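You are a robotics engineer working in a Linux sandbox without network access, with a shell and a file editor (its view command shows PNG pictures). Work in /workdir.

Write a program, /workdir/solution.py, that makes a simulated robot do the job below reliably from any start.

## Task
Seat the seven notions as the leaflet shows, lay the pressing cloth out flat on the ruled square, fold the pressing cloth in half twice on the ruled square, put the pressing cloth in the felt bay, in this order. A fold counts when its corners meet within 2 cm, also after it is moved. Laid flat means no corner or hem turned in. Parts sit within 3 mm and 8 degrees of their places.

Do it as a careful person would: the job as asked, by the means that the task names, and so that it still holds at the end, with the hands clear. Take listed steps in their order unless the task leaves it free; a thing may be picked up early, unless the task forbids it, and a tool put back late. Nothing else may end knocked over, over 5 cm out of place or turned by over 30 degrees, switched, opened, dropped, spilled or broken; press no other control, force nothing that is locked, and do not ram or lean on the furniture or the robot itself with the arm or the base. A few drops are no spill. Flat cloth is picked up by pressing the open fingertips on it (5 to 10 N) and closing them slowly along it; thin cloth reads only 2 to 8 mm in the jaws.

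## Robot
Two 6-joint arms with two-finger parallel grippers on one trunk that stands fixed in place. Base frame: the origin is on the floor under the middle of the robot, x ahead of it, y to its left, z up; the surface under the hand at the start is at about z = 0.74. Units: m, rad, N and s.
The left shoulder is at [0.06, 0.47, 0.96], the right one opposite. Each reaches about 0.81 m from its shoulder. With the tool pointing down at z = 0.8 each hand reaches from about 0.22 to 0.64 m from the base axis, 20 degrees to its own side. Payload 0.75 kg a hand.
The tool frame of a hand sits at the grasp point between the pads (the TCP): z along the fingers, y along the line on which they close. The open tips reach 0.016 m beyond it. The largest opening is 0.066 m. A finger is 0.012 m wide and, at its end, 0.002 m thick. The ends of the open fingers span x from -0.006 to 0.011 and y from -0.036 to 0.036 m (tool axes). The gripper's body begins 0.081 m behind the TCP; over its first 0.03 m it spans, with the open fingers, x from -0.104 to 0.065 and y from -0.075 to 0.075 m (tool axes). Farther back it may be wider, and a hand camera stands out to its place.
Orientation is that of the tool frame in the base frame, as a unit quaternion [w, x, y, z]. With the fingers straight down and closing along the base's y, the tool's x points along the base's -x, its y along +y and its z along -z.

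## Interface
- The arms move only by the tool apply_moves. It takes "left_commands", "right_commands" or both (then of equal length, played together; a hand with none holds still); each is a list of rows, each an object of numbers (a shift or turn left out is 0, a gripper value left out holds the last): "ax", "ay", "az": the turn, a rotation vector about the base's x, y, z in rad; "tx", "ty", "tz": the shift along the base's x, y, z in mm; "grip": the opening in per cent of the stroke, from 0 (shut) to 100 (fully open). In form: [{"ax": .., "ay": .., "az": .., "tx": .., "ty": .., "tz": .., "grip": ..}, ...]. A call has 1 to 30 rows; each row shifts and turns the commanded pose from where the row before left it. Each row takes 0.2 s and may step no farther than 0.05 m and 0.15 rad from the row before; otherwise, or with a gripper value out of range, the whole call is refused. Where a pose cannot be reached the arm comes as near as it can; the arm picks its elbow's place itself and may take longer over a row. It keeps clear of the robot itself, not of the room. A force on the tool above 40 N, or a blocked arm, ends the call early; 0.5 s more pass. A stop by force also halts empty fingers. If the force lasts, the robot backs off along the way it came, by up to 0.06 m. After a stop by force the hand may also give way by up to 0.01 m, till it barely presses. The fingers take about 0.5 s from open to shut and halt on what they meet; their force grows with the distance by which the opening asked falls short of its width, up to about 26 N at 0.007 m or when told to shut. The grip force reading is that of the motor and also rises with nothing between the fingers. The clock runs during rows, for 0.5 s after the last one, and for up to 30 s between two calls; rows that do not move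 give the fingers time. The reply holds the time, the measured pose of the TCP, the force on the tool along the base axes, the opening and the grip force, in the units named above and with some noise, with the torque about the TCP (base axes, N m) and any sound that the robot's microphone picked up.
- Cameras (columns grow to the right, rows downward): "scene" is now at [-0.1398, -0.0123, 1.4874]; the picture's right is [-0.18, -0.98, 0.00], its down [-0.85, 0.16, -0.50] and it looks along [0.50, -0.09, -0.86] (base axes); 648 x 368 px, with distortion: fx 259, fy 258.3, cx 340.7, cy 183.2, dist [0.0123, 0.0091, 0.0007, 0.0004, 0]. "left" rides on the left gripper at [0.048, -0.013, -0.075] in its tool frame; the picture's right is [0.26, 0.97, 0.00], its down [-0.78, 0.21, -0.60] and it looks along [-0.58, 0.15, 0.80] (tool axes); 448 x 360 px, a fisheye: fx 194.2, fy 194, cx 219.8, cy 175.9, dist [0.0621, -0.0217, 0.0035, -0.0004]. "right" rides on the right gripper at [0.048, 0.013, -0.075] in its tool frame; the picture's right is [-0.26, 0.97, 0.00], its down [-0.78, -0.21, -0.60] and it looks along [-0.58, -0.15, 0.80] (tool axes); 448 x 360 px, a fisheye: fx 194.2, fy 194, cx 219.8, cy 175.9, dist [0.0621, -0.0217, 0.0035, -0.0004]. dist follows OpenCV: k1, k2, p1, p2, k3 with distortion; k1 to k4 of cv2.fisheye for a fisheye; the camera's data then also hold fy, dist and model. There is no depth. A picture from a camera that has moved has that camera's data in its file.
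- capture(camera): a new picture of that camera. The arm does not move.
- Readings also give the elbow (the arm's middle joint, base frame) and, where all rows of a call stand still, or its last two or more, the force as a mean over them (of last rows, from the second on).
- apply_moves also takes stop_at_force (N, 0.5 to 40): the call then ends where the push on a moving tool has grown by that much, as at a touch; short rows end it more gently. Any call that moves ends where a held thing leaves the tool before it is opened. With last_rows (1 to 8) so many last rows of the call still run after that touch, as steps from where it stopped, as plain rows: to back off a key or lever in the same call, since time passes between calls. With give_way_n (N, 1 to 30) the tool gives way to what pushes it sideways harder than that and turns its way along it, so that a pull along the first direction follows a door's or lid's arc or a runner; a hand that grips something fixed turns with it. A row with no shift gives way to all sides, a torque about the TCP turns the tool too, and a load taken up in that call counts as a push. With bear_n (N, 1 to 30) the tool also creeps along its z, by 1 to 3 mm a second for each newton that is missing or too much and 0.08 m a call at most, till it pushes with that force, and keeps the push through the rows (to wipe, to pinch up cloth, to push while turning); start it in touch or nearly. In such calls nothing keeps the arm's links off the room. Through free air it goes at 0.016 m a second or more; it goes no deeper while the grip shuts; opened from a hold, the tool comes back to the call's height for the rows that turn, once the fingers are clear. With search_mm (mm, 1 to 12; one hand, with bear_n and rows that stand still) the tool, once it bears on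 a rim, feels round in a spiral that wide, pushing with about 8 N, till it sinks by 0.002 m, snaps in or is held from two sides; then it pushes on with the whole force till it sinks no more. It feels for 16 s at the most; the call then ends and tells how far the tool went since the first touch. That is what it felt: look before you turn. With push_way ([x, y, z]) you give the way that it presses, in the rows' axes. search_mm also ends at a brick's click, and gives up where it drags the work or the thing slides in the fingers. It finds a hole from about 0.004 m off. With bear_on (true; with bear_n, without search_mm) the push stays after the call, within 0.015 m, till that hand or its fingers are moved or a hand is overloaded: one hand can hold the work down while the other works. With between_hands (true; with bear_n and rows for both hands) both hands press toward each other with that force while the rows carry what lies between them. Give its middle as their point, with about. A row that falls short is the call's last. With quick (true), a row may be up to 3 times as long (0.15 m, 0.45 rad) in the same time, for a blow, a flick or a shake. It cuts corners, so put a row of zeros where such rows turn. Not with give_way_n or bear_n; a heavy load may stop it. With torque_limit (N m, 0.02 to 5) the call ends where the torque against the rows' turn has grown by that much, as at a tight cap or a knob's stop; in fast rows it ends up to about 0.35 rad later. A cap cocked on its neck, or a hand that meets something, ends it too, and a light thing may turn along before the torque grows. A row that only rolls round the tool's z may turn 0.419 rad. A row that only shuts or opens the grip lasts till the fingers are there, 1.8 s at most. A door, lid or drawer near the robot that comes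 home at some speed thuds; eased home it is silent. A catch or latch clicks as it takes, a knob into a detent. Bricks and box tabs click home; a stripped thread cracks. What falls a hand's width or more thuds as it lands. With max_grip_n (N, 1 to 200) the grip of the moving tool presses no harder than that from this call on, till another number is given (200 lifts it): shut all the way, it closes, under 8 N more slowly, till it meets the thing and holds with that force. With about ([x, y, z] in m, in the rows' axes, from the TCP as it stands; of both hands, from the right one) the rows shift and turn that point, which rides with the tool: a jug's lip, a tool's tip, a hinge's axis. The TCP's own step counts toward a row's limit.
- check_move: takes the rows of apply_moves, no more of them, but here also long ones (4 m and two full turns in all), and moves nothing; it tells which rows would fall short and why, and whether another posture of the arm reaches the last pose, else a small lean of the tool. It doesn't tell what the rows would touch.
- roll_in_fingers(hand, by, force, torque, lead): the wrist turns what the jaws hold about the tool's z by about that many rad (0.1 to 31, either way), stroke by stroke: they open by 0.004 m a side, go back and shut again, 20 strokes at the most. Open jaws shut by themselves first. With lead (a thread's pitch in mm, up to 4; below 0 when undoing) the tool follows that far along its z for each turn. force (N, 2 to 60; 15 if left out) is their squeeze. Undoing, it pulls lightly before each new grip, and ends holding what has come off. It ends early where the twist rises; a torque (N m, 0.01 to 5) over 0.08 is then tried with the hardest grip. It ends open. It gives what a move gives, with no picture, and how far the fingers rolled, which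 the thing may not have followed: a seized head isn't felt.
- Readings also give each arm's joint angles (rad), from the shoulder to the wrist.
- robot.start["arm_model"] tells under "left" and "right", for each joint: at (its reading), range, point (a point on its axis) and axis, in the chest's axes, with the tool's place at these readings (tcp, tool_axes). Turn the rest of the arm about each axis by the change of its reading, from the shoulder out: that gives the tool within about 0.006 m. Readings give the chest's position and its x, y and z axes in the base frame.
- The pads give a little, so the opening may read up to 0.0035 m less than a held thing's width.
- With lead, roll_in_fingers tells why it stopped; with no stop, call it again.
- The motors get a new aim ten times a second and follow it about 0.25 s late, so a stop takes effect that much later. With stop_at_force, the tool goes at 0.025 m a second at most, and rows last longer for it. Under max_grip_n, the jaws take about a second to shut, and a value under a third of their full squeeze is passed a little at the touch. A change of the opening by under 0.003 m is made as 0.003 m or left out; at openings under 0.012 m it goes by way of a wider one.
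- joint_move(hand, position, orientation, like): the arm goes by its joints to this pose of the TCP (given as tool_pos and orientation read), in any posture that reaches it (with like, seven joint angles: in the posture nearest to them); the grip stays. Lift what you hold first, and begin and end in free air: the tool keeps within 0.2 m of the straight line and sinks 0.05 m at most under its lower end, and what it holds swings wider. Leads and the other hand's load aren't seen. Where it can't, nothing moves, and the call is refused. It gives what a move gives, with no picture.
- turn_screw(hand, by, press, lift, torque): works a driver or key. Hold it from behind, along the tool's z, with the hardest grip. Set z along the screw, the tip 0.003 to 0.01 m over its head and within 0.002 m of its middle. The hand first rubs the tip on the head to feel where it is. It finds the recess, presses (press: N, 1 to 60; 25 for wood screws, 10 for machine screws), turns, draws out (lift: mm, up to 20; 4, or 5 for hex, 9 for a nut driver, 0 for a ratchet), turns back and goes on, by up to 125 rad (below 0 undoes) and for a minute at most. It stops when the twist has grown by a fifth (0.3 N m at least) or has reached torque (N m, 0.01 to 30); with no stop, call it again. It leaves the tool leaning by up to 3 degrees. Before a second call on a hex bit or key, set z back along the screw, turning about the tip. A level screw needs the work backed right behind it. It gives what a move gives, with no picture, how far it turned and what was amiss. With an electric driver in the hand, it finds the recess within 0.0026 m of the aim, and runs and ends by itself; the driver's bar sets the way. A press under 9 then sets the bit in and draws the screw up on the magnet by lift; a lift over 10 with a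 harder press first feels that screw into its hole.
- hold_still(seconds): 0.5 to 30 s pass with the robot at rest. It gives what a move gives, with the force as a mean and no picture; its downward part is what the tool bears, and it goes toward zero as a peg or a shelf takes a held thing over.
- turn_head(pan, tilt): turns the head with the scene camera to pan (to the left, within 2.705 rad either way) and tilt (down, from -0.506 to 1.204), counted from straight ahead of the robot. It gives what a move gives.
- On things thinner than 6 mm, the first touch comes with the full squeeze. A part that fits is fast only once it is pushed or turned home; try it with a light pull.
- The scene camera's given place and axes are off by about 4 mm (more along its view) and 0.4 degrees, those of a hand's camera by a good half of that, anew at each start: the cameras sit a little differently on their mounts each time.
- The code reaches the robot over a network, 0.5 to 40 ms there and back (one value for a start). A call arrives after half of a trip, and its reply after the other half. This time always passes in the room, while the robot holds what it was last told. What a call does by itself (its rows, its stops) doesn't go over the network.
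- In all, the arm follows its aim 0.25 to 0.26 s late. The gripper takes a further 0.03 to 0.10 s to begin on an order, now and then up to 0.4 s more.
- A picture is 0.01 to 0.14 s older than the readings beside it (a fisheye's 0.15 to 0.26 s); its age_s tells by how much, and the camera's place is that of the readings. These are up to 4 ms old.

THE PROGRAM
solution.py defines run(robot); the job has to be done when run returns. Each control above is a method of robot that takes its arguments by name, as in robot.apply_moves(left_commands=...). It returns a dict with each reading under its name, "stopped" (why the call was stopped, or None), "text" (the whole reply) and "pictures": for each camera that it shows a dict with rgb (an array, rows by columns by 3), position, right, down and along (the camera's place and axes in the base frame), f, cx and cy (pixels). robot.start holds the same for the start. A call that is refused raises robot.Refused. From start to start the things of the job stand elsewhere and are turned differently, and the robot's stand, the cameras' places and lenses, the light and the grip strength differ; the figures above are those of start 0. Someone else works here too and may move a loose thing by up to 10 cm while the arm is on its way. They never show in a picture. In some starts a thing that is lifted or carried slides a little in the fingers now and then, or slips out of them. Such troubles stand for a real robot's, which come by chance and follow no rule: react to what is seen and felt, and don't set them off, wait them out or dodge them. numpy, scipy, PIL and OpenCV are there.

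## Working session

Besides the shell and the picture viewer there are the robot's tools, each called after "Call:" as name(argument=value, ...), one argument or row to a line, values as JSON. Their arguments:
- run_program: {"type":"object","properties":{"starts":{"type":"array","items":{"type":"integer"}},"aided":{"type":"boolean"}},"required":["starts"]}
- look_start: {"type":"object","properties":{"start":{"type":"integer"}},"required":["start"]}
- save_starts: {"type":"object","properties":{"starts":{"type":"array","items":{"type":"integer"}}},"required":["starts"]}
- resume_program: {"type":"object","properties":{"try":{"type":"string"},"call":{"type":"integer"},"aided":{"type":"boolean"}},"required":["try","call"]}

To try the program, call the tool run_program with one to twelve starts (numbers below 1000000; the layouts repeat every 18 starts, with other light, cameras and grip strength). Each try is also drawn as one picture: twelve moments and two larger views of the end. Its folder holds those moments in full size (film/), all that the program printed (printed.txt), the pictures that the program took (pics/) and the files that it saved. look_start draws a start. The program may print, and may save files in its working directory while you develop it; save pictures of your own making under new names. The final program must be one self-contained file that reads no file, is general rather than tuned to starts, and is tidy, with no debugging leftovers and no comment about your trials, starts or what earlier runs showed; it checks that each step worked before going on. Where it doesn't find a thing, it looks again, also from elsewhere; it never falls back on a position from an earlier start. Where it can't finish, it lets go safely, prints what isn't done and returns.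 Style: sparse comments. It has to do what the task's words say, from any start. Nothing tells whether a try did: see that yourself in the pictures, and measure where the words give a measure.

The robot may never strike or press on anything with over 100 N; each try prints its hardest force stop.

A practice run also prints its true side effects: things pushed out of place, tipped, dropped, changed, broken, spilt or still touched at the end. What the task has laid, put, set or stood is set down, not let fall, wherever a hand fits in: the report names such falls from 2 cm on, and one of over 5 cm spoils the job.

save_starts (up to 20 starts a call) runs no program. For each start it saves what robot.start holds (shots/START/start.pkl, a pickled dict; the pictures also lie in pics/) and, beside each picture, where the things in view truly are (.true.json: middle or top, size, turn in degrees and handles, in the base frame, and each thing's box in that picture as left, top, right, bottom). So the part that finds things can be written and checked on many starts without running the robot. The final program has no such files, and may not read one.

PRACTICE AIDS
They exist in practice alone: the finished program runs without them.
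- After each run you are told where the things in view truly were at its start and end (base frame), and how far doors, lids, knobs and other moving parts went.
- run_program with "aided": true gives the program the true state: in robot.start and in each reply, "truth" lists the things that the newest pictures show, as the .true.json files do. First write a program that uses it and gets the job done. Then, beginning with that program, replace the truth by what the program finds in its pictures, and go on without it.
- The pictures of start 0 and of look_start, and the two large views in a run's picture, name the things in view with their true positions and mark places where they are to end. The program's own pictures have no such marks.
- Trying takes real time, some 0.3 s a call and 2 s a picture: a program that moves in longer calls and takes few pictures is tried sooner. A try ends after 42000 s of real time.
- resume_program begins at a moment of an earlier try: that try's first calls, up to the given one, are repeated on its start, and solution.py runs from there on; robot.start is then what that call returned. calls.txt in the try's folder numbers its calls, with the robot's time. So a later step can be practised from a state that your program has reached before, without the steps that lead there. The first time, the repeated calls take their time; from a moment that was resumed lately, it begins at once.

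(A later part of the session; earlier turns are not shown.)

```bash
cd /workdir; wc -l src/*.py; cat src/i_job.py; cat build.py
```

```text
   272 src/a_geometry.py
   317 src/b_robot.py
   144 src/c_mat.py
   236 src/d_cloth_sight.py
   126 src/e_tray_sight.py
   147 src/f_notion_sight.py
   396 src/f_notions.py
   484 src/g_cloth.py
   305 src/h_fold.py
   161 src/i_job.py
  2588 total
WHOLE, STRIP, TURNED_STRIP, QUARTER = (1, 1), (1, 0.5), (0.5, 1), (0.5, 0.5)
CORNER_GAP = 0.02


def lies_as(cloth, shape, leeway=1):
    """Whether the cloth is a rectangle with these parts of its width across and along the ruled square."""
    corners = cloth.sheet()
    return (corners is not None and abs(cloth.area / (np.prod(shape) * CLOTH ** 2) - 0.99) < 0.13 * leeway
            and np.abs(sides_of(corners) - CLOTH * np.array(shape * 2)).max() < 0.035 * leeway)


def reshape(rig, cloth, step, before, after):
    """The cloth once the step has given it its new shape; None if it has lost the old one instead."""
    for _ in range(7):
        if cloth is None or not lies_as(cloth, before):
            break
        if not step(rig, cloth):
            put_down(rig)
        cloth = survey(rig)
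        if lies_as(cloth, after):
            return cloth
    return None


def fold(rig, cloth):
    cloth = reshape(rig, cloth, first_fold, WHOLE, STRIP)
    cloth = reshape(rig, cloth, turn_strip, STRIP, TURNED_STRIP)
    return reshape(rig, cloth, second_fold, TURNED_STRIP, QUARTER)


def take_by_fold(rig, cloth):
    """Takes all four layers at the middle of the fold on the right, while the left hand keeps them from shifting."""
    arm, corners = rig.right, cloth.sheet()
    grip = SideGrip(rig, [arm], lengthwise(corners))
    edge, left = at_height(0.495 * corners[1].p + 0.505 * corners[2].p, TABLE), grip.inward[arm]
    hover(rig, grip.under({arm: edge}, -0.02, 0))
    seen = close_map(rig, arm, 0.006).outermost(edge - 0.025 * grip.ahead, left, 0.02)
    if seen is None or abs((seen - edge) @ left) > 0.016:
        return False
    put_finger(rig, rig.left, at_height((corners[0].p + corners[3].p) / 2, TABLE + 0.003) - 0.03 * left, 5.0)
    grip.scoop({arm: edge + left * ((seen - edge) @ left)}, [(0.006, 0.002), (0.014, 0.002)])
    lift(rig, rig.left, by=0.09)
    if arm.width < 0.002:
        grip.give_up()
        return False
    return True


def lay_in_bay(rig):
    """Draws the cloth by its fold over the wall of the bay, so that the loose corners trail and stay flat."""
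    def at(y, z, width=0.0):
        return grip.leaning(arm, rig.tray(BAY + [-0.004, y, z]), 0.76, width)

    arm, left = rig.right, rig.tray.R[:, 1]
    grip, widths = SideGrip(rig, [arm], rig.tray.R[:, 0]), np.linspace(0, 0.016, 4)[1:]
    rig.move({arm: [arm.pose.shifted(UP * 0.025 - 0.01 * left), at(0.19, 0.06), at(0.08, 0.06), at(0, 0.05), at(-0.05, 0.035),
                    at(-0.045, 0.009)]}, 0.009)
    rig.play({arm: [at(-0.045, 0.009, width) for width in widths]}, {arm: widths})
    rig.let_go([arm], widths[-1], 1)
    rig.move({arm: [arm.pose.shifted(UP * 0.015 - 0.02 * left), arm.pose.shifted(UP * 0.08 - 0.06 * left)]}, 0.008)


def open_corner(rig, cloth):
    """Where the four corners of the twice folded cloth lie; the first of its hems runs to the second fold."""
    corners = cloth.sheet()
    fold = heading(bearing(rig.folded_side) + wrap(bearing(lengthwise(corners)) - bearing(rig.folded_side), np.pi / 2))
    hems = np.array([fold, np.cross(fold, UP)])
    return Corner(min((corner.p for corner in corners), key=lambda p: p @ hems.sum(0)), hems, rig.top_checks)


def overhang(rig, cloth):
    """How far the upper half hides the corners of the lower one, along either hem."""
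    guess = open_corner(rig, cloth)
    top = look_down(rig, guess.p, -guess.hems[0], 0.004).top_corner(guess)
    return np.zeros(2) if top is None else np.maximum(guess.hems @ (rig.bottom_corner - top.tip), 0)


def top_in_bay(rig):
    """The top corner of the cloth if all of it lies inside the walls."""
    checks = find_checks(survey(rig).view, rig.mat)
    if checks is None or (np.abs(rig.tray.local(checks) - BAY)[:, :2] > BAY_SIZE / 2).any():
        return None
    guess = corner_in_bay(rig, checks)
    hover(rig, {rig.right: fingertip(rig.right, guess.p + [-0.04, 0, 0.03], bearing(rig.tray.R[:, 0]))})
    return ClothMap(rig.look(rig.right), Pose(rig.tray(BAY), rig.tray.R), 0.001, BOARD + 0.004, size=BAY_SIZE).top_corner(guess)


def corners_meet(top, hidden):
    """Whether the top corner, what stands out under it and the hidden corners lie together."""
    return top.misfit < 0.6 and length(np.maximum(top.hems @ (top.p - top.tip), 0.7 * hidden)) < CORNER_GAP


def stow(rig, cloth, notions):
    """Turns the second fold to the right and draws the cloth into the bay by it; its top corner there, or None."""
    goal = rig.mat([min(0.425 - rig.mat.p[0], 0.02), rig.cloth_y + 0.035, 0])
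    for _ in range(7):
        middle = middle_of(cloth.sheet())
        angle = wrap(bearing(-rig.tray.R[:, 1]) - bearing(open_corner(rig, cloth).hems[0]))
        if abs(angle) > 0.3 or length(middle - goal) > 0.035:
            slide_folded(rig, middle, goal, angle + np.clip(angle / 2, -0.3, 0.3))
            rig.folded_side = -rig.tray.R[:, 1]
        else:
            find_tray(rig, notions)
            if take_by_fold(rig, cloth):
                lay_in_bay(rig)
                top = top_in_bay(rig)
                if top is not None:
                    return top
        cloth = survey(rig)
        if not lies_as(cloth, QUARTER, 2):
            break
    return None


def open_out(rig, top):
    """Unrolls badly folded cloth out of the bay and hangs it by the two corners of its top layer."""
    draw_from_bay(rig, top)
    let_go, cloth = at_height(tip_of(rig.right), TABLE), survey(rig)
    rig.folded_side = -rig.mat.R[:, 0]
    found = cloth.corners(let_go, 0.06)
    if not found or cloth.area < 0.33 * CLOTH ** 2:
        return False
    end = cloth.outermost(rig.mat.p, unit(rig.mat.R @ [-1, 1, 0]), MAT[0])
    hem = unit(found[0].p - end)
    other = Corner(end + hem * max(length(found[0].p - end) - 0.285, 0), np.array([hem, np.cross(UP, hem)]),
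                   (1 - top.blue[0], top.blue[1]))
    taken = (take_corner(rig, rig.left, found[0], 1, surroundings(rig))
             and take_corner(rig, rig.right, other, 1, surroundings(rig) + hand_solids(rig.left.pose), covering=True))
    return lay_taken(rig, taken, 1)


def fold_and_stow(rig, notions):
    top = None
    for _ in range(12):
        spread = hang_and_lay(rig) if top is None else open_out(rig, top)
        cloth, top = fold(rig, smooth(rig)) if spread else None, None
        if cloth is not None:
            hidden = overhang(rig, cloth)
            top = stow(rig, cloth, notions)
            if top is not None and corners_meet(top, hidden):
                rig.park(*rig.arms)
                return
    raise Failed("no attempt left the cloth neatly folded in the bay")


def run(robot):
    rig, left_to_do = Rig(robot), "seating the notions, folding the cloth and stowing it"
    try:
        rig.park(*rig.arms)
        calibrate_scene(rig)
        for arm in rig.arms[::-1]:
            rig.make_way(arm)
            calibrate_arm(rig, arm)
        notions = seat_notions(rig)
        left_to_do = "folding the cloth and stowing it"
        make_room(rig, notions)
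        fold_and_stow(rig, notions)
    except (Failed, robot.Refused) as trouble:
        put_down(rig)
        rig.park(*rig.arms)
        print(f"Not done: {left_to_do} ({trouble}).")
import sys, glob, pickle
src="\n\n".join(open(f).read() for f in sorted(glob.glob('/workdir/src/*.py')))
if len(sys.argv)>1:
    src+="\n\n"+open('/workdir/devhook.py').read()+"\n\n"
    if len(sys.argv)>2:
        A=[pickle.load(open(f,'rb'))[1] for r in sys.argv[2].split(',') for f in glob.glob(f'/workdir/runs/{r}*/log.pkl')]
        src+="STATE="+repr(A[0][max(A[0])])+"\nSTATES_AT="+repr({s['clock']:s for S in A for s in S.values() if 'clock' in s})+"\n"
    src+=open(sys.argv[1]).read()
open('/workdir/solution.py','w').write(src)
compile(src,'solution','exec')
```

```bash
cd /workdir; cat src/c_mat.py; ls runs 2>/dev/null | tail -3; ls
```

```text
MAT = np.array([0.36, 0.38])
MAT_COLOUR = np.array([0.81, 1.0, 0.89])
MAT_LINES = joined([segment(*(np.array([[t, -0.5, 0], [t, 0.5, 0]])[:, order] * np.r_[MAT, 1]), 32)
                    for t in np.arange(-3, 4) / 8 for order in ([0, 1, 2], [1, 0, 2])])


def ruled_lines(rgb, size=7):
    """Where a picture is green, and how strongly pale lines stand out on that green."""
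    smooth = blur(rgb, 0.8)
    ground = cv2.morphologyEx(smooth, cv2.MORPH_OPEN, np.ones((size, size), np.uint8))
    r, g, b = np.moveaxis(ground, -1, 0)
    green = ((g > 0.97 * r) & (g > 0.92 * b) & (2 * g > 1.08 * (r + b)) & (g > 60) & (np.minimum(r, b) > 0.55 * g)).astype(np.float32)
    return green, (smooth[..., 0] - r) / (g + 20) * cv2.erode(green, np.ones((3, 3), np.uint8))


def along_ridges(ridges):
    return lambda uv: ndimage.gaussian_filter1d(sample(ridges, uv), 1.5, axis=1)


def find_mat(view):
    green, ridges = ruled_lines(view.rgb, 5)
    plan = Plan((0.0, 0.95), (-0.7, 0.5), 0.004)
    seen = plan.draw(view, green)
    lines = blur(np.clip(plan.draw(view, ridges) / 0.05, 0, 1), 1.0)
    stencil = Plan((-0.26, 0.261), (-0.26, 0.261), 0.004)
    best = (0, None)
    for yaw in np.radians(np.arange(-30, 31, 2)):
        local = flat_pose(0, 0, yaw).local(stencil.points)[..., :2] / MAT
        edge = np.abs(local).max(-1)
        area = np.where(edge < 0.5, 1, -1.0 * (edge < 0.55)).astype(np.float32)
        ruled = ((np.abs(wrap(local, 1 / 8)).min(-1) < 0.01) & (edge < 0.48)).astype(np.float32)
        rating = cv2.filter2D(seen, -1, area, borderType=0) + cv2.filter2D(lines, -1, ruled, borderType=0)
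        _, top, _, place = cv2.minMaxLoc(rating)
        if top > best[0]:
            best = (top, np.r_[plan.point(place)[:2], yaw])
    if best[0] < 3000:
        return None
    points, along = MAT_LINES

    def curves(x):
        mat = flat_pose(*(best[1] + x))
        return view.project(mat(points)), view.project(mat(points + 1e-4 * along))

    fit = Fit(curves, along_ridges(ridges), [0.01, 0.01, 0.05], [4, 3, 2], least=0.015)
    return flat_pose(*(best[1] + fit.x)) if np.isfinite(fit.miss).sum() > 220 else None


def fit_on_mat(view, mat, pivot, spread, spans, start=None):
    """The twist about the pivot that brings a view's camera into line with the mat's ruling."""
    points, along = mat(MAT_LINES[0]), MAT_LINES[1] @ mat.R.T
    hold = Pose(pivot, np.eye(3))
    mount = hold.inverse() * view.pose

    def curves(x):
        moved = view.placed(hold.nudged(x) * mount)
        return moved.project(points), moved.project(points + 1e-4 * along)

    if not hasattr(view, "ridges"):
        view.green, view.ridges = ruled_lines(view.rgb, 7 if view.fisheye else 5)
    fit = Fit(curves, along_ridges(view.ridges), spread, spans, start, least=0.03 if view.fisheye else 0.015)
    fit.view = view.placed(hold.nudged(fit.x) * mount)
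    return fit


def first_fit_on_mat(view, mat, pivot):
    """As fit_on_mat, for an arm that may be several degrees off."""
    view.green, view.ridges = ruled_lines(view.rgb)
    near = blur(np.clip(view.ridges / 0.1, 0, 1), 3)
    cells = (np.array(list(itertools.product(range(-5, 5), range(-5, 5)))) + 0.5) / 8
    centres, inside = mat(np.c_[cells * MAT, np.zeros(len(cells))]), np.abs(cells).max(1) < 0.5
    hold, points = Pose(pivot, np.eye(3)), mat(MAT_LINES[0])
    mount = hold.inverse() * view.pose

    def on_green(moved):
        return sample(view.green, moved.project(centres)) @ np.where(inside, 1, -1)

    def rating(x):
        moved = view.placed(hold.nudged(x) * mount)
        return sample(near, moved.project(points)).sum() + on_green(moved)

    shifts = [np.zeros(3)] + [0.012 * heading(a) for a in np.arange(4) * np.pi / 2]
    starts = [np.r_[shift, np.radians(angles)] for shift in shifts
              for angles in itertools.product(np.arange(-9, 10, 3), repeat=3)]
    fits = [fit_on_mat(view, mat, pivot, [0.015] * 3 + [0.1] * 3, [12, 8, 5, 3, 2], x)
            for x in sorted(starts, key=rating)[-8:]]
    return max(fits, key=lambda fit: fit.good.sum() + 5 * on_green(fit.view) - 4 * (length(fit.x[:3]) / 0.008) ** 2)


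def look_on_mat(rig, arm):
    """A picture whose camera is placed by the mat's ruling, from which the arm learns too."""
    view = rig.look(arm)
    fit = fit_on_mat(view, rig.mat, arm.pose.p, [0.004] * 3 + [0.02] * 3, [10, 6, 3, 2])
    fit.view.sure = fit.good.sum() > 70 and fit.good.sum() > 0.7 * np.isfinite(fit.miss).sum()
    if not fit.view.sure:
        view.sure = False
        return view
    arm.learn(fit.x, fit.info)
    return fit.view


def white_balance(view, mat):
    cells = (np.array(list(itertools.product(range(-4, 4), repeat=2))) + 0.5) / 8
    uv = view.project(mat(np.c_[cells * MAT, np.zeros(len(cells))]))
    colour = np.median(sample(view.rgb, uv)[sample(view.green, uv) > 0.9], 0)
    return MAT_COLOUR * colour[1] / colour


def calibrate_scene(rig):
    for pan, tilt in ((-0.1, 0.9), (-0.25, 1.0), (0.1, 1.0), (-0.1, 0.75)):
        rig.take(rig.robot.turn_head(pan=pan, tilt=tilt))
        rig.pause()
        view = rig.scene()
        rig.mat = find_mat(view)
        if rig.mat is not None:
            fit = fit_on_mat(view, rig.mat, view.pose.p, [0.005, 0.005, 0.008] + [0.007] * 3, [3, 2, 2])
            rig.scene_fix = fit.view.pose * view.pose.inverse()
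            rig.gains["scene"] = white_balance(fit.view, rig.mat)
            return fit.view
    raise Failed("the ruled square was not found")


def calibrate_arm(rig, arm):
    x, y = rig.mat.p[:2]
    near = np.clip(y + arm.side * 0.1, -0.3, 0.04) if arm.side < 0 else max(y + 0.12, 0.0)
    stations = [(x - 0.06, near, 0.97, -0.5), (x - 0.08, near - 0.03 * arm.side, 0.9, 0.0), (x, near, 0.9, -0.9)]
    known = 0
    for *p, swing in stations + [(a, b, c + 0.03, d + 0.3) for a, b, c, d in stations]:
        rig.go(arm, arm.over(p, arm.outward(p) - arm.side * swing), width=OPENING, within=0.02)
        if known:
            known += look_on_mat(rig, arm).sure
        else:
            view = rig.look(arm)
            offset = fingers_offset(view)
            if offset is None:
                continue
            view.mount = view.mount.shifted(-offset)
            fit = first_fit_on_mat(view.placed(arm.pose * view.mount), rig.mat, arm.pose.p)
            if fit.good.sum() > 150 and length(fit.x[:3]) < 0.028:
                arm.mount_error, known = offset, 1
                arm.learn(fit.x, fit.info)
                rig.gains[arm.name] = white_balance(fit.view, rig.mat)
        if known == 3:
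            return
    raise Failed(f"the {arm.name} camera could not be matched to the ruled square")
224_start189
224_start190
224_start191
all.sh
an1.py
an2.py
an3.py
an4.py
bak_src_087
bak_src_109
bak_src_143
bak_src_166
bak_src_176
bak_src_181
bak_src_202
bak_src_207
bak_src_217
bak_src_224
both.sh
build.py
by.py
cl.py
cm.py
common.py
cs.py
cu.py
dev.py
devhook.py
e.py
e1.py
e10.py
e11.py
e12.py
e13.py
e14.py
e15.py
e16.py
e17.py
e18.py
e19.py
e2.py
e20.py
e21.py
e22.py
e23.py
e24.py
e25.py
e26.py
e27.py
e28.py
e29.py
e3.py
e30.py
e31.py
e32.py
e33.py
e34.py
e35.py
e36.py
e37.py
e38.py
e39.py
e4.py
e40.py
e41.py
e42.py
e43.py
e44.py
e45.py
e46.py
e47.py
e48.py
e49.py
e5.py
e50.py
e51.py
e52.py
e53.py
e54.py
e55.py
e56.py
e57.py
e58.py
e59.py
e6.py
e60.py
e61.py
e62.py
e63.py
e64.py
e65.py
e66.py
e67.py
e68.py
e7.py
e70.py
e71.py
e72.py
e73.py
e74.py
e75.py
e76.py
e77.py
e78.py
e79.py
e8.py
e80.py
e81.py
e82.py
e83.py
e84.py
e85.py
e86.py
e87.py
e88.py
e9.py
ed1.py
ed2.py
ed3.py
ed4.py
ep.py
fs.py
geo.py
held.pkl
hf.py
holds.pkl
hp.py
hp2.py
hv.py
hw.py
hw2.py
hw3.py
hw4.py
hz.py
kin.py
last.py
lg.sh
matfit.py
mont.py
nv.py
old
p.sh
pics
pk.py
plot.py
pnp0.pkl
pnp5.pkl
pull_square.txt
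runs
sh.py
sheet.py
shots
solution.py
sp.py
sq.py
sq2.py
src
st.py
st2.py
start0
sub.py
t1.py
t62.py
t_all.py
t_ang.py
t_arch.py
t_area.py
t_c1.py
t_cand.py
t_cloth.py
t_det.py
t_det2.py
t_det3.py
t_diag.py
t_drag.py
t_enc.py
t_f1.py
t_find.py
t_finger.py
t_fl.py
t_flat.py
t_flip.py
t_gap.py
t_hand.py
t_held.py
t_held2.py
t_hold.py
t_hold2.py
t_init.py
t_ins.py
t_land.py
t_lim.py
t_mat.py
t_ov.py
t_ov2.py
t_ov3.py
t_pair.py
t_pen.py
t_pen2.py
t_pin.py
t_pink.py
t_prof.py
t_prof2.py
t_prof3.py
t_r.py
t_reach.py
t_reg.py
t_roll.py
t_spot.py
t_spot2.py
t_swing.py
t_tab.py
t_tab2.py
t_tape.py
t_thim.py
t_thim2.py
t_tray.py
t_tray2.py
t_tray3.py
t_turn.py
t_z.py
tape.pkl
tb.py
tilt.py
tk.py
tr.py
tr2.py
tr3.py
ts.py
tv.py
v2.sh
v3.sh
v4.sh
view
x.sh
zc.py
zk.py
zn.py
zs.py
zz.py
```

```bash
cd /workdir; ls runs/224_start182 runs/224_start182/pics; cat runs/224_start182/printed.txt | tail -5; cat t_mat.py; python3 -c "
import glob,cv2,numpy as np
f=sorted(glob.glob('runs/224_start182/pics/*scene.png'))
im=[cv2.imread(x) for x in f][-4:]
cv2.imwrite('view/a.png',np.vstack([np.hstack(im[:2]),np.hstack(im[2:])]))"
```

```text
runs/224_start182:
calls.txt
film
film.png
log.pkl
log.txt
pics
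printed.txt
solution.py

runs/224_start182/pics:
000_left.json
000_left.png
000_right.json
000_right.png
000_scene.json
000_scene.png
005_scene.json
005_scene.png
008_scene.json
008_scene.png
011_scene.json
011_scene.png
014_scene.json
014_scene.png


FAILED the ruled square was not found
from dev import *
import os
rows=[]
for s in sorted(map(int,os.listdir('shots'))):
    st=shot(s); T=truth(s); M=np.array(T['ruled square']['top']); v=View(st['pictures']['scene'])
    P=M+lattice(*np.outer(MAT,(np.arange(-4,4)+0.5)/8),[0]); c=sample(v.rgb,v.project(P)); c=c[c[:,1]>90]; k=np.median(c,0)
    m=find_mat(v); e=None if m is None else round(1e3*length(m.p-M))
    rows.append(np.r_[k[1],k[0]/k[1],k[2]/k[1],np.percentile(2*c[:,1]/(c[:,0]+c[:,2]),10)])
    ok=None
    if m is not None:
        fit=fit_on_mat(v,m,v.pose.p,[0.005,0.005,0.008]+[0.007]*3,[3,2,2]); w=View(st['pictures']['scene'],white_balance(fit.view,m)).placed(fit.view.pose)
        ch=find_checks(w,m); ok=None if ch is None or 'pressing cloth' not in T else round(1e3*length((ch.mean(0)-T['pressing cloth']['centre'])[:2]))
        cm=ClothMap(w,m); rows[-1]=np.r_[rows[-1],(cm.cover[cm.on_mat&cm.seen]>0.5).mean(),np.isfinite(fit.miss).sum()]
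    if e is None or e>15 or ok is None or ok>50: print(s,e,ok,end='; ')
print(np.percentile([r for r in rows if len(r)==6],[0,5,50,95,100],0).round(2))
```

View /workdir/view/a.png

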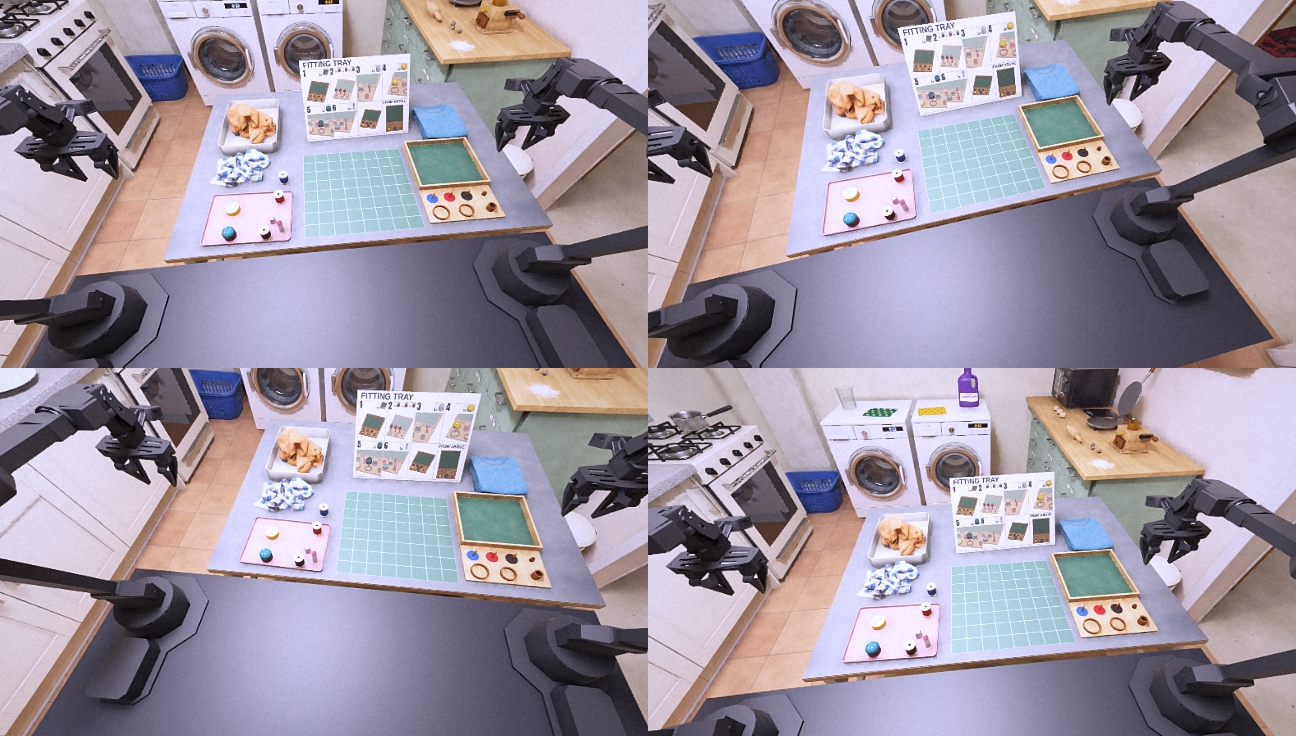

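```bash
cd /workdir; cat src/b_robot.py; cat dev.py; python3 -c "
import cv2,numpy as np
im=cv2.imread('runs/224_start182/pics/005_scene.png')[...,::-1].astype(float)
for n,(x0,x1,y0,y1) in dict(mat=(315,400,160,225),table=(290,420,240,248),leaf=(360,400,58,64)).items(): print(n,np.median(im[y0:y1,x0:x1].reshape(-1,3),0))
print(im.reshape(-1,3).mean(0))
for n in ('left','right'):
  im=cv2.imread('runs/224_start182/pics/000_%s.png'%n)[...,::-1].astype(float); print(im.reshape(-1,3).mean(0))
"
```

```text
JOINTS = [0, 1, 3, 4, 5, 6]
PLAY = np.array([5.0, 10.0, 9.0, 1.0, 2.0, 2.0]) * 1e-3
STIFFNESS = np.array([60.0, 220.0, 250.0, 25.0, 25.0, 10.0])
# Joint zeros, sag of shoulder and elbow, tool offset, base offset and base yaw.
ARM_SPREAD = np.r_[np.radians([1.5, 1, 1, 4, 3, 3]), 0.01, 0.02, [0.001] * 3, [0.006] * 3, 0.006, 0.006, 0.002, 0.006]
DRAG = 0.45
PAD = np.array([0.003, 0.0, 0.0])
TIP = 0.016
OPENING = 0.066
REACH = 0.575
FINGER_OUTLINE = np.array([[-0.0115, 0.0356, -0.0141], [-0.0009, 0.0326, 0.0153],
                           [0.0089, 0.0329, 0.016], [0.0119, 0.0438, -0.0027]])
BODY = np.array([[[-0.04, -0.075, -0.12], [0.04, 0.075, -0.081]], [[-0.04, -0.04, -0.23], [0.062, 0.04, -0.065]],
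                 [[-0.107, -0.035, -0.18], [0, 0.035, -0.095]]])
PLATFORM = Solid(flat_pose(0, 0, 0), [-0.5, -0.8, -0.2], [0.172, 0.8, 0.095])


def finger_points(width, side):
    back, across, outer = lattice(np.r_[0:0.04:0.004, 0.04:0.1:0.01], [0, 0.5, 1], [0, 0.5, 1]).T
    return np.c_[(0.006 + 0.15 * back) * across - (0.004 + 0.36 * back) * (1 - across),
                 side * (width / 2 + outer * np.minimum(0.002 + 0.48 * back, 0.042)), TIP - back]


def hand_points(width):
    """Points on the fingers and on the gripper's body, in the frame of the pads."""
    body = [lattice(*(np.linspace(a, b, n) for a, b, n in zip(*box, (7, 7, 3)))) for box in BODY]
    return np.concatenate([finger_points(width, side) for side in (1, -1)] + body)


def hand_solids(pose):
    return [Solid(pose, *box) for box in BODY]


def clearance(pose, width, solids):
    points = pose(hand_points(width))
    return min(solid.gap(points) for solid in solids)


def apart(a, b, width):
    return min(clearance(a, width, hand_solids(b)), clearance(b, width, hand_solids(a)))


def tool_axes(yaw, lean=(0.0, 0.0)):
    """Fingers down with the camera looking toward yaw, then leaning so that they point along lean."""
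    return turn([lean[1], -lean[0], 0.0]) @ turn(UP * yaw) @ DOWN


def yaw_and_lean(R):
    angle = np.arccos(np.clip(-R[2, 2], -1, 1))
    lean = unit(R[:2, 2]) * angle
    return bearing(-(turn([-lean[1], lean[0], 0.0]) @ R)[:, 0]), lean


class Arm:
    """An arm whose true pose is learnt from its camera; poses are those of the middle of its pads."""

    def __init__(self, name, start):
        model, chest = start["arm_model"][name], np.array(start["chest position"])
        self.name, self.side = name, 1 if name == "left" else -1
        self.zero = np.array(model["at"])[JOINTS]
        self.limits = np.array(model["range"])[JOINTS]
        self.pivots = np.array(model["point"])[JOINTS] + chest
        self.axes = unit(np.array(model["axis"])[JOINTS])
        u, _, v = np.linalg.svd(np.array(model["tool_axes"]).T)
        self.rest = Pose(np.array(model["tcp"]) + chest, u @ v)
        self.shoulder = self.pivots[1]
        self.errors, self.doubt = np.zeros(len(ARM_SPREAD)), np.diag(ARM_SPREAD ** 2)
        self.mount_error = np.zeros(3)
        self.slack, self.strain = np.zeros(6), np.zeros(6)
        self.read(start)

    def read(self, reply):
        w, x, y, z = reply[self.name + "_orientation"]
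        self.reading = Pose(reply[self.name + "_tool_pos"], Rotation.from_quat([x, y, z, w]).as_matrix())
        angles = np.array(reply[self.name + "_joint angles"])[JOINTS]
        self.q = self.solve(self.reading, angles, lambda q: self.nominal(q)[0])
        self.pose = self.true(self.q)
        self.width = reply[self.name + "_grip_width"]
        self.force = np.array(reply[self.name + "_force"])

    def nominal(self, q):
        R, t, axes, pivots = np.eye(3), np.zeros(3), [], []
        for axis, pivot, angle in zip(self.axes, self.pivots, q - self.zero):
            axes.append(R @ axis)
            pivots.append(R @ pivot + t)
            R = R @ turn(axis * angle)
            t = pivots[-1] - R @ pivot
        pose = Pose(t, R) * self.rest
        return pose, np.vstack([np.cross(axes, pose.p - np.array(pivots)).T, np.array(axes).T])

    def true(self, q, errors=None):
        e = self.errors if errors is None else errors
        bent = q + e[:6]
        bent[1:3] += e[6:8] * self.nominal(q)[1][2, 1:3]
        return Pose(e[14:17], turn(UP * e[17])) * self.nominal(bent)[0] * Pose(e[8:11] + PAD, turn(e[11:14]))

    def solve(self, goal, q, forward=None):
        forward = forward or self.true
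        for _ in range(12):
            miss = forward(q).twist_to(goal)
            if length(miss) < 2e-5:
                break
            J = self.nominal(q)[1]
            q = q + np.clip(np.linalg.solve(J.T @ J + 1e-5 * np.eye(6), J.T @ miss), -0.4, 0.4)
        return q

    def learn(self, twist, info):
        slope = np.stack([self.pose.twist_to(self.true(self.q, self.errors + 1e-5 * e)) / 1e-5
                          for e in np.eye(len(self.errors))], 1)
        info = info @ np.linalg.inv(np.eye(6) + np.diag([0.0005 ** 2] * 3 + [0.002 ** 2] * 3) @ info)
        self.doubt = np.linalg.inv(np.linalg.inv(self.doubt) + slope.T @ info @ slope)
        self.errors = self.errors + self.doubt @ slope.T @ info @ twist
        self.doubt += np.diag((ARM_SPREAD / 50) ** 2)
        self.pose = self.true(self.q)

    def outward(self, p):
        return bearing(np.asarray(p)[:2] - self.shoulder[:2])

    def lean_to_reach(self, p, limit=REACH):
        """The least outward lean with which the pads get to p."""
        way = heading(self.outward(p))
        for angle in np.radians(np.arange(0, 90, 1.0)):
            if length(p - 0.2 * (way * np.sin(angle) - UP * np.cos(angle)) - self.shoulder) < limit:
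                break
        return way[:2] * angle

    def over(self, p, yaw=None):
        p = np.array(p, float)
        return Pose(p, tool_axes(self.outward(p) if yaw is None else yaw, self.lean_to_reach(p)))

    def reaches(self, pose, limit=REACH + 0.008):
        return length(pose([0, 0, -0.2]) - self.shoulder) < limit

    def between(self, a, b, part):
        (yaw_a, lean_a), (yaw_b, lean_b) = yaw_and_lean(a.R), yaw_and_lean(b.R)
        yaw_a, yaw_b = (self.outward(p) + wrap(yaw - self.outward(p)) for p, yaw in ((a.p, yaw_a), (b.p, yaw_b)))
        return Pose(a.p + (b.p - a.p) * part, tool_axes(yaw_a + (yaw_b - yaw_a) * part, lean_a + (lean_b - lean_a) * part))

    def rows(self, poses, loads):
        """Rows through these poses that press down with these loads and allow for friction in the joints and below."""
        rows, q, slack = [], self.q, self.slack
        last = self.nominal(q + slack + self.strain)[0]
        for pose, before, load in zip(poses, poses[:1] + poses, loads):
            ahead = self.solve(pose, q)
            slack = np.clip(slack + np.clip(8 * (ahead - q), -1.2 * PLAY, 1.2 * PLAY), -PLAY, PLAY)
            J = self.nominal(ahead)[1][:3]
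            way = (pose.p - before.p) * [1, 1, 0]
            self.strain = load * (DRAG * way / max(length(way), 0.002) - UP) @ J / STIFFNESS
            q, command = ahead, self.nominal(ahead + slack + self.strain)[0]
            step = last.twist_to(command)
            step /= max(1, length(step[:3]) / 0.049, length(step[3:]) / 0.148)
            last = last.nudged(step)
            rows.append(dict(zip(("tx", "ty", "tz", "ax", "ay", "az"), map(float, step * [1e3, 1e3, 1e3, 1, 1, 1]))))
        return rows, q + slack


class Rig:
    def __init__(self, robot):
        self.robot = robot
        self.left, self.right = self.arms = [Arm(name, robot.start) for name in ("left", "right")]
        self.scene_fix = Pose(np.zeros(3), np.eye(3))
        self.gains = {camera: np.ones(3) for camera in ("scene", "left", "right")}
        self.mat = self.tray = None
        self.fixtures = []
        self.cloth_y, self.free = 0.0, (-1, 1)
        self.folded_side = self.top_checks = self.bottom_corner = None
        self.spoilt_grips = 0

    def take(self, reply):
        for arm in self.arms:
            arm.read(reply)
            if reply["stopped"]:
                arm.slack, arm.strain = np.zeros(6), np.zeros(6)
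        self.reply = reply
        return not reply["stopped"] and "out of reach" not in reply["text"]

    def play(self, paths, grips=None, loads=0.0, **options):
        """Runs one pose a row for each arm; False if the call stopped or fell short.

        Cloth that shifts between moving fingers stops a call as if it had been lost, so the rows then go on.
        """
        first, count = 0, len(next(iter(paths.values())))
        while first < count:
            commands, aims = {}, {}
            for arm, poses in paths.items():
                rows, aims[arm] = arm.rows(poses[first:first + 30], np.broadcast_to(loads, count)[first:])
                if grips and arm in grips:
                    for row, width in zip(rows, np.broadcast_to(grips[arm], count)[first:]):
                        row["grip"] = float(np.clip(100 * width / OPENING, 0, 100))
                commands[arm.name + "_commands"] = rows
            done = self.take(self.robot.apply_moves(**commands, **options))
            for arm, aim in aims.items():
                arm.slack, arm.strain = np.clip(aim - arm.q, -PLAY, PLAY) * done, arm.strain * done
            shifted = grips and re.search(r"row (\d+).*held thing left", self.reply["stopped"] or "")
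            if not (done or shifted):
                if "other arm" in self.reply["text"]:
                    self.part()
                return False
            first += 30 if done else int(shifted[1])
        return True

    def part(self):
        """Frees hands that are in each other's way."""
        x, y, _ = 8 * unit(at_height(self.left.pose([0, 0, -0.12]) - self.right.pose([0, 0, -0.12]), 0))
        self.take(self.robot.apply_moves(**{arm.name + "_commands": [{"tx": float(arm.side * x), "ty": float(arm.side * y), "tz": 2.0}] * 3
                                            for arm in self.arms}))

    def move(self, routes, step=0.03, grips=None, **options):
        """Takes the arms together along lists of waypoints, easing in and out."""
        routes = {arm: [arm.pose] + (route if isinstance(route, list) else [route]) for arm, route in routes.items()}
        legs = []
        for i in range(len(next(iter(routes.values()))) - 1):
            size = 1e-4
            for arm, route in routes.items():
                swing = 4 * length(route[i].twist_to(arm.between(route[i], route[i + 1], 0.25))[3:])
                size = max(size, length(route[i + 1].p - route[i].p) / step, swing / min(0.11, 8 * step))
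            legs.append(size)
        marks = np.r_[0, np.cumsum(legs)]
        speeds = np.ones(int(np.ceil(marks[-1])))
        if marks[-1] * step > 0.012 and step > 0.006:
            speeds = np.r_[0.4, speeds, 0.5, 0.2, 0.05]
        places = np.interp(np.cumsum(speeds) / speeds.sum() * marks[-1], marks, np.arange(len(marks)))
        paths = {arm: [arm.between(route[i], route[i + 1], t - i) for t in places for i in [min(int(t), len(legs) - 1)]]
                 for arm, route in routes.items()}
        return self.play(paths, grips, **options)

    def settle(self, goals, within=0.0015, tries=4):
        for _ in range(tries):
            misses = {arm: arm.pose.twist_to(goal) for arm, goal in goals.items()}
            off = {arm: goals[arm] for arm, miss in misses.items() if length(miss[:3]) > within or length(miss[3:]) > 0.015}
            if not off:
                return True
            if not self.move(off, step=0.01):
                return False
        return False

    def go(self, arm, route, step=0.03, width=None, within=0.004):
        route = route if isinstance(route, list) else [route]
        done = self.move({arm: route}, step, None if width is None else {arm: width})
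        if done:
            self.settle({arm: route[-1]}, within)
        return done

    def grip(self, widths, rows=1, **options):
        """Takes the fingers to these openings, evenly over the rows."""
        commands = {arm.name + "_commands": [{"grip": float(np.clip(100 * w / OPENING, 0, 100))}
                                             for w in np.linspace(arm.width, width, rows + 1)[1:]]
                    for arm, width in widths.items()}
        return self.take(self.robot.apply_moves(**commands, **options))

    def let_go(self, arms, width, rows=3):
        for _ in range(3):
            self.grip({arm: width for arm in arms}, rows)
            if all(arm.width > width - 0.004 for arm in arms):
                return

    def pause(self, seconds=0.5):
        self.take(self.robot.hold_still(seconds=seconds))

    def gauge(self, arm):
        """The opening as a mean over several readings."""
        widths = [arm.width]
        for _ in range(5):
            self.pause()
            widths.append(arm.width)
        return np.mean(widths)

    def look(self, arm):
        self.pause()
        view = View(self.robot.capture(camera=arm.name)["pictures"][arm.name], self.gains[arm.name])
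        view.mount = (arm.reading.inverse() * view.pose).shifted(-PAD - arm.mount_error)
        view.opening = arm.width
        return view.placed(arm.pose * view.mount)

    def scene(self):
        view = View(self.robot.capture(camera="scene")["pictures"]["scene"], self.gains["scene"])
        return view.placed(self.scene_fix * view.pose)

    def park(self, *arms):
        rests = {arm: arm.over([0.33, arm.side * 0.5, 1.02], 0.0) for arm in arms}
        routes = {arm: [arm.pose.shifted(UP * np.clip(0.9 - arm.pose.p[2], 0, 0.2)), rest]
                  for arm, rest in rests.items() if length(rest.p - arm.pose.p) > 0.03}
        if routes:
            self.move(routes, step=0.035)
        for arm in routes:
            q = arm.solve(rests[arm], arm.zero)
            if np.abs(q - arm.q).max() > 0.5 and arm.pose.p[2] > 0.88:
                self.unwind(arm, q)

    def unwind(self, arm, q):
        """Takes an arm that has got into another posture back to these joint angles."""
        pose = arm.nominal(q)[0]
        with contextlib.suppress(self.robot.Refused):
            self.take(self.robot.joint_move(hand=arm.name, position=pose.p.tolist(), like=np.insert(q, 2, 0).tolist(),
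                                            orientation=np.roll(Rotation.from_matrix(pose.R).as_quat(), 1).tolist()))

    def make_way(self, arm):
        self.park(*(other for other in self.arms if other is not arm))


def tip_of(arm):
    return arm.pose([0, 0, TIP])


def fingers_offset(view):
    """How far the open fingers lie from where the camera's given mount puts them."""
    curves = []
    for side in (1, -1):
        corners = FINGER_OUTLINE * [1, side, 1] - PAD
        for a, b, count in zip(corners, corners[1:], (14, 6, 14)):
            ends = [a + (b - a) * 0.15, b - (b - a) * 0.15]
            curves.append(segment(*ends[::-side], count))
    points, along = joined(curves)
    view, grey = view.placed(view.mount), view.rgb.mean(-1) / 255
    fit = Fit(lambda x: (view.project(points + x), view.project(points + x + 1e-4 * along)),
              lambda uv: rise(sample(grey, uv)), [0.003] * 3, [12, 8, 4, 2], least=0.08)
    return fit.x if fit.good.mean() > 0.7 else None
import glob, pickle, json, sys
def source(parts=None):
    return "\n\n".join(open(f).read() for f in sorted(glob.glob('/workdir/src/*.py')) if parts is None or f.split('/')[-1][0] in parts)
exec(compile(source(),'merged','exec'))
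open('/workdir/view/merged.py','w').write(source())
from mont import montage
np.set_printoptions(precision=4,suppress=True,linewidth=170)
def loadpic(f):
    p=json.load(open(f[:-4]+'.json')); p['rgb']=cv2.imread(f)[:,:,::-1].copy(); return p
def show(f,rgb): cv2.imwrite('/workdir/view/'+f+'.png',np.ascontiguousarray(np.clip(rgb,0,255).astype(np.uint8)[:,:,::-1]))
def truth(s):
    t={}
    for c in ['scene','left','right']:
        for th in json.load(open(f'/workdir/shots/{s}/pics/000_{c}.true.json'))['things']: t[th['name']]=th
    return t
def shot(s): return pickle.load(open(f'/workdir/shots/{s}/start.pkl','rb'))
def qR(q): return Rotation.from_quat([q[1],q[2],q[3],q[0]]).as_matrix()
def big(rgb,S): return cv2.resize(np.clip(rgb,0,255).astype(np.uint8),None,fx=S,fy=S,interpolation=cv2.INTER_CUBIC)
def dots(im,uv,S,col=(255,0,0),r=1):
    for u in np.reshape(uv,(-1,2)):
        if np.all(abs(u)<5000): cv2.circle(im,tuple((((u+0.5)*S-0.5)*16).astype(int)),int(r*16),col,-1,cv2.LINE_AA,4)
def views(run):
    L,S=pickle.load(open((glob.glob(f'/workdir/runs/{run}/log.pkl')+glob.glob(f'/workdir/runs/{run}*/log.pkl'))[0],'rb')); out=[]
    for d in L:
        v=View.__new__(View); v.opening=OPENING; v.rgb=cv2.imdecode(np.frombuffer(d['jpg'],np.uint8),1).astype(np.float32)/d.get('scale',1); v.pose=Pose(d['p'],d['R'])
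        for k in d:
            if k not in ('p','R','jpg'): setattr(v,k,d[k])
        if 'mount' in d: v.mount=Pose(*d['mount'])
        v.mat=Pose(*d['mat']) if d.get('mat') else Pose(*S[max(S)]['mat']) if S else None
        out.append(v)
    return out
def topview(v,xs,ys,cell,z=TABLE): return Plan(xs,ys,cell,z).draw(v)[::-1,::-1].copy()
def label(im,t):
    im=np.ascontiguousarray(np.clip(im,0,255).astype(np.uint8)); cv2.putText(im,str(t),(3,14),0,0.45,(255,255,0),1); return im
def upright(v): return v.rgb[::-1,::-1] if v.fisheye else v.rgb
def zoom(v,c,half=0.04,n=240):
    z=unit(c-v.pose.p); x=unit(np.cross(z,UP)); y=np.cross(z,x)
    g=np.linspace(-half,half,n); pts=c+g[None,:,None]*x+g[:,None,None]*y
    return np.clip(cv2.remap(v.rgb,v.project(pts).astype(np.float32),None,cv2.INTER_CUBIC),0,255).astype(np.uint8), pts
def tpos(v,n,key='centre'): return np.array(v.truth[n][key])+v.mat.p-v.truth['ruled square']['top']
NAMES=['blue cotton reel','red cotton reel','black cotton reel','tailors thimble','round tape measure','little pincushion','chalk pen']
mat [173. 206. 222.]
table [123. 109. 127.]
leaf [241. 240. 255.]
[155.69164738 146.64274691 159.54540308]
[160.36897941 150.50264137 141.48144221]
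[143.57042411 137.4844246  128.35755828]
```

```bash
cd /workdir; grep -n "class View" -A48 src/a_geometry.py; grep -n "gains" src/*.py; ls shots | wc -l; time python3 t_mat.py
```

```text
107:class View:
108-    """One picture with its lens and the camera's pose."""
109-
110-    def __init__(self, picture, gains=1.0):
111-        self.rgb = (np.asarray(picture["rgb"])[..., :3] * gains).astype(np.float32)
112-        u, _, v = np.linalg.svd(np.array([picture["right"], picture["down"], picture["along"]], float).T)
113-        self.pose = Pose(picture["position"], u @ v)
114-        self.focal = np.array([picture["f"], picture["fy"]], float)
115-        self.centre = np.array([picture["cx"], picture["cy"]], float)
116-        self.dist = np.array(picture["dist"], float)
117-        self.fisheye = picture["model"] == "fisheye"
118-        self.sure = True
119-
120-    def placed(self, pose):
121-        view = copy.copy(self)
122-        view.pose = pose
123-        return view
124-
125-    def pixel(self, q):
126-        x, y, z, k = q[..., 0], q[..., 1], q[..., 2], self.dist
127-        if self.fisheye:
128-            r = np.hypot(x, y) + 1e-12
129-            t = np.arctan2(r, z)
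130-            s = t * t
131-            d = t * (1 + s * (k[0] + s * (k[1] + s * (k[2] + s * k[3])))) / r
132-            u, v = x * d, y * d
133-        else:
134-            z = np.maximum(z, 0.02)
135-            x, y = x / z, y / z
136-            s = x * x + y * y
137-            d = 1 + s * (k[0] + s * (k[1] + s * k[4]))
138-            u = x * d + 2 * k[2] * x * y + k[3] * (s + 2 * x * x)
139-            v = y * d + k[2] * (s + 2 * y * y) + 2 * k[3] * x * y
140-        return np.stack([u, v], -1) * self.focal + self.centre
141-
142-    def project(self, points):
143-        return self.pixel(self.pose.local(points))
144-
145-    def ray(self, uv):
146-        m, k = (np.asarray(uv, float) - self.centre) / self.focal, self.dist
147-        if self.fisheye:
148-            d = length(m) + 1e-12
149-            t = d
150-            for _ in range(8):
151-                s = t * t
152-                t = d / (1 + s * (k[0] + s * (k[1] + s * (k[2] + s * k[3]))))
153-            q = np.concatenate([m * (np.sin(t) / d)[..., None], np.cos(t)[..., None]], -1)
154-        else:
155-            q = np.concatenate([m, np.ones(m.shape[:-1] + (1,))], -1)
src/a_geometry.py:110:    def __init__(self, picture, gains=1.0):
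src/a_geometry.py:111:        self.rgb = (np.asarray(picture["rgb"])[..., :3] * gains).astype(np.float32)
src/b_robot.py:162:        self.gains = {camera: np.ones(3) for camera in ("scene", "left", "right")}
src/b_robot.py:270:        view = View(self.robot.capture(camera=arm.name)["pictures"][arm.name], self.gains[arm.name])
src/b_robot.py:276:        view = View(self.robot.capture(camera="scene")["pictures"]["scene"], self.gains["scene"])
src/c_mat.py:117:            rig.gains["scene"] = white_balance(fit.view, rig.mat)
src/c_mat.py:141:                rig.gains[arm.name] = white_balance(fit.view, rig.mat)
src/f_notion_sight.py:22:    """A round thing made of parts from the top down; its cue marks one ring of radii against another at some height."""
58
14 4 55; 101 4 66; 110 9 70; 119 10 65; 121 19 26; 123 10 57; 128 17 33; [[164.8    0.73   0.81   1.09   0.   286.  ]
 [171.01   0.76   0.84   1.12   0.   392.7 ]
 [184.95   0.81   0.88   1.14   0.   423.5 ]
 [221.46   0.85   0.94   1.18   0.02 439.45]
 [224.81   0.89   0.98   1.2    0.12 445.  ]]
real	0m19.252s
user	0m18.537s
sys	0m0.216s
```

```bash
cd /workdir; python3 -c "
from dev import *
for n in ('005','008','011','014'):
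  p=loadpic('runs/224_start182/pics/%s_scene.png'%n); v=View(p); print(v.rgb.shape)
  P=np.array([0.42,-0.12,0.742])+lattice(np.linspace(-.1,.1,9),np.linspace(-.1,.1,9),[0]); c=sample(v.rgb,v.project(P)); print(np.median(c,0), v.project(P).mean(0))
  g,r=ruled_lines(v.rgb,5); print(sample(g,v.project(P)).mean(), find_mat(v))
print(v.rgb[190,350],cv2.imread('view/a.png')[190,350])
"
```

```text
(368, 648, 3)
[176.625  208.8906 224.9043] [357.2509 193.2194]
0.0 None
(368, 648, 3)
[179.125  211.5361 228.75  ] [329.5507 162.9137]
0.0 None
(368, 648, 3)
[177.3008 209.9746 226.5176] [394.6666 168.9369]
0.0 None
(368, 648, 3)
[181.3652 213.8125 230.1934] [357.6738 237.9976]
0.0 None
[211. 208. 250.] [216 201 167]
```

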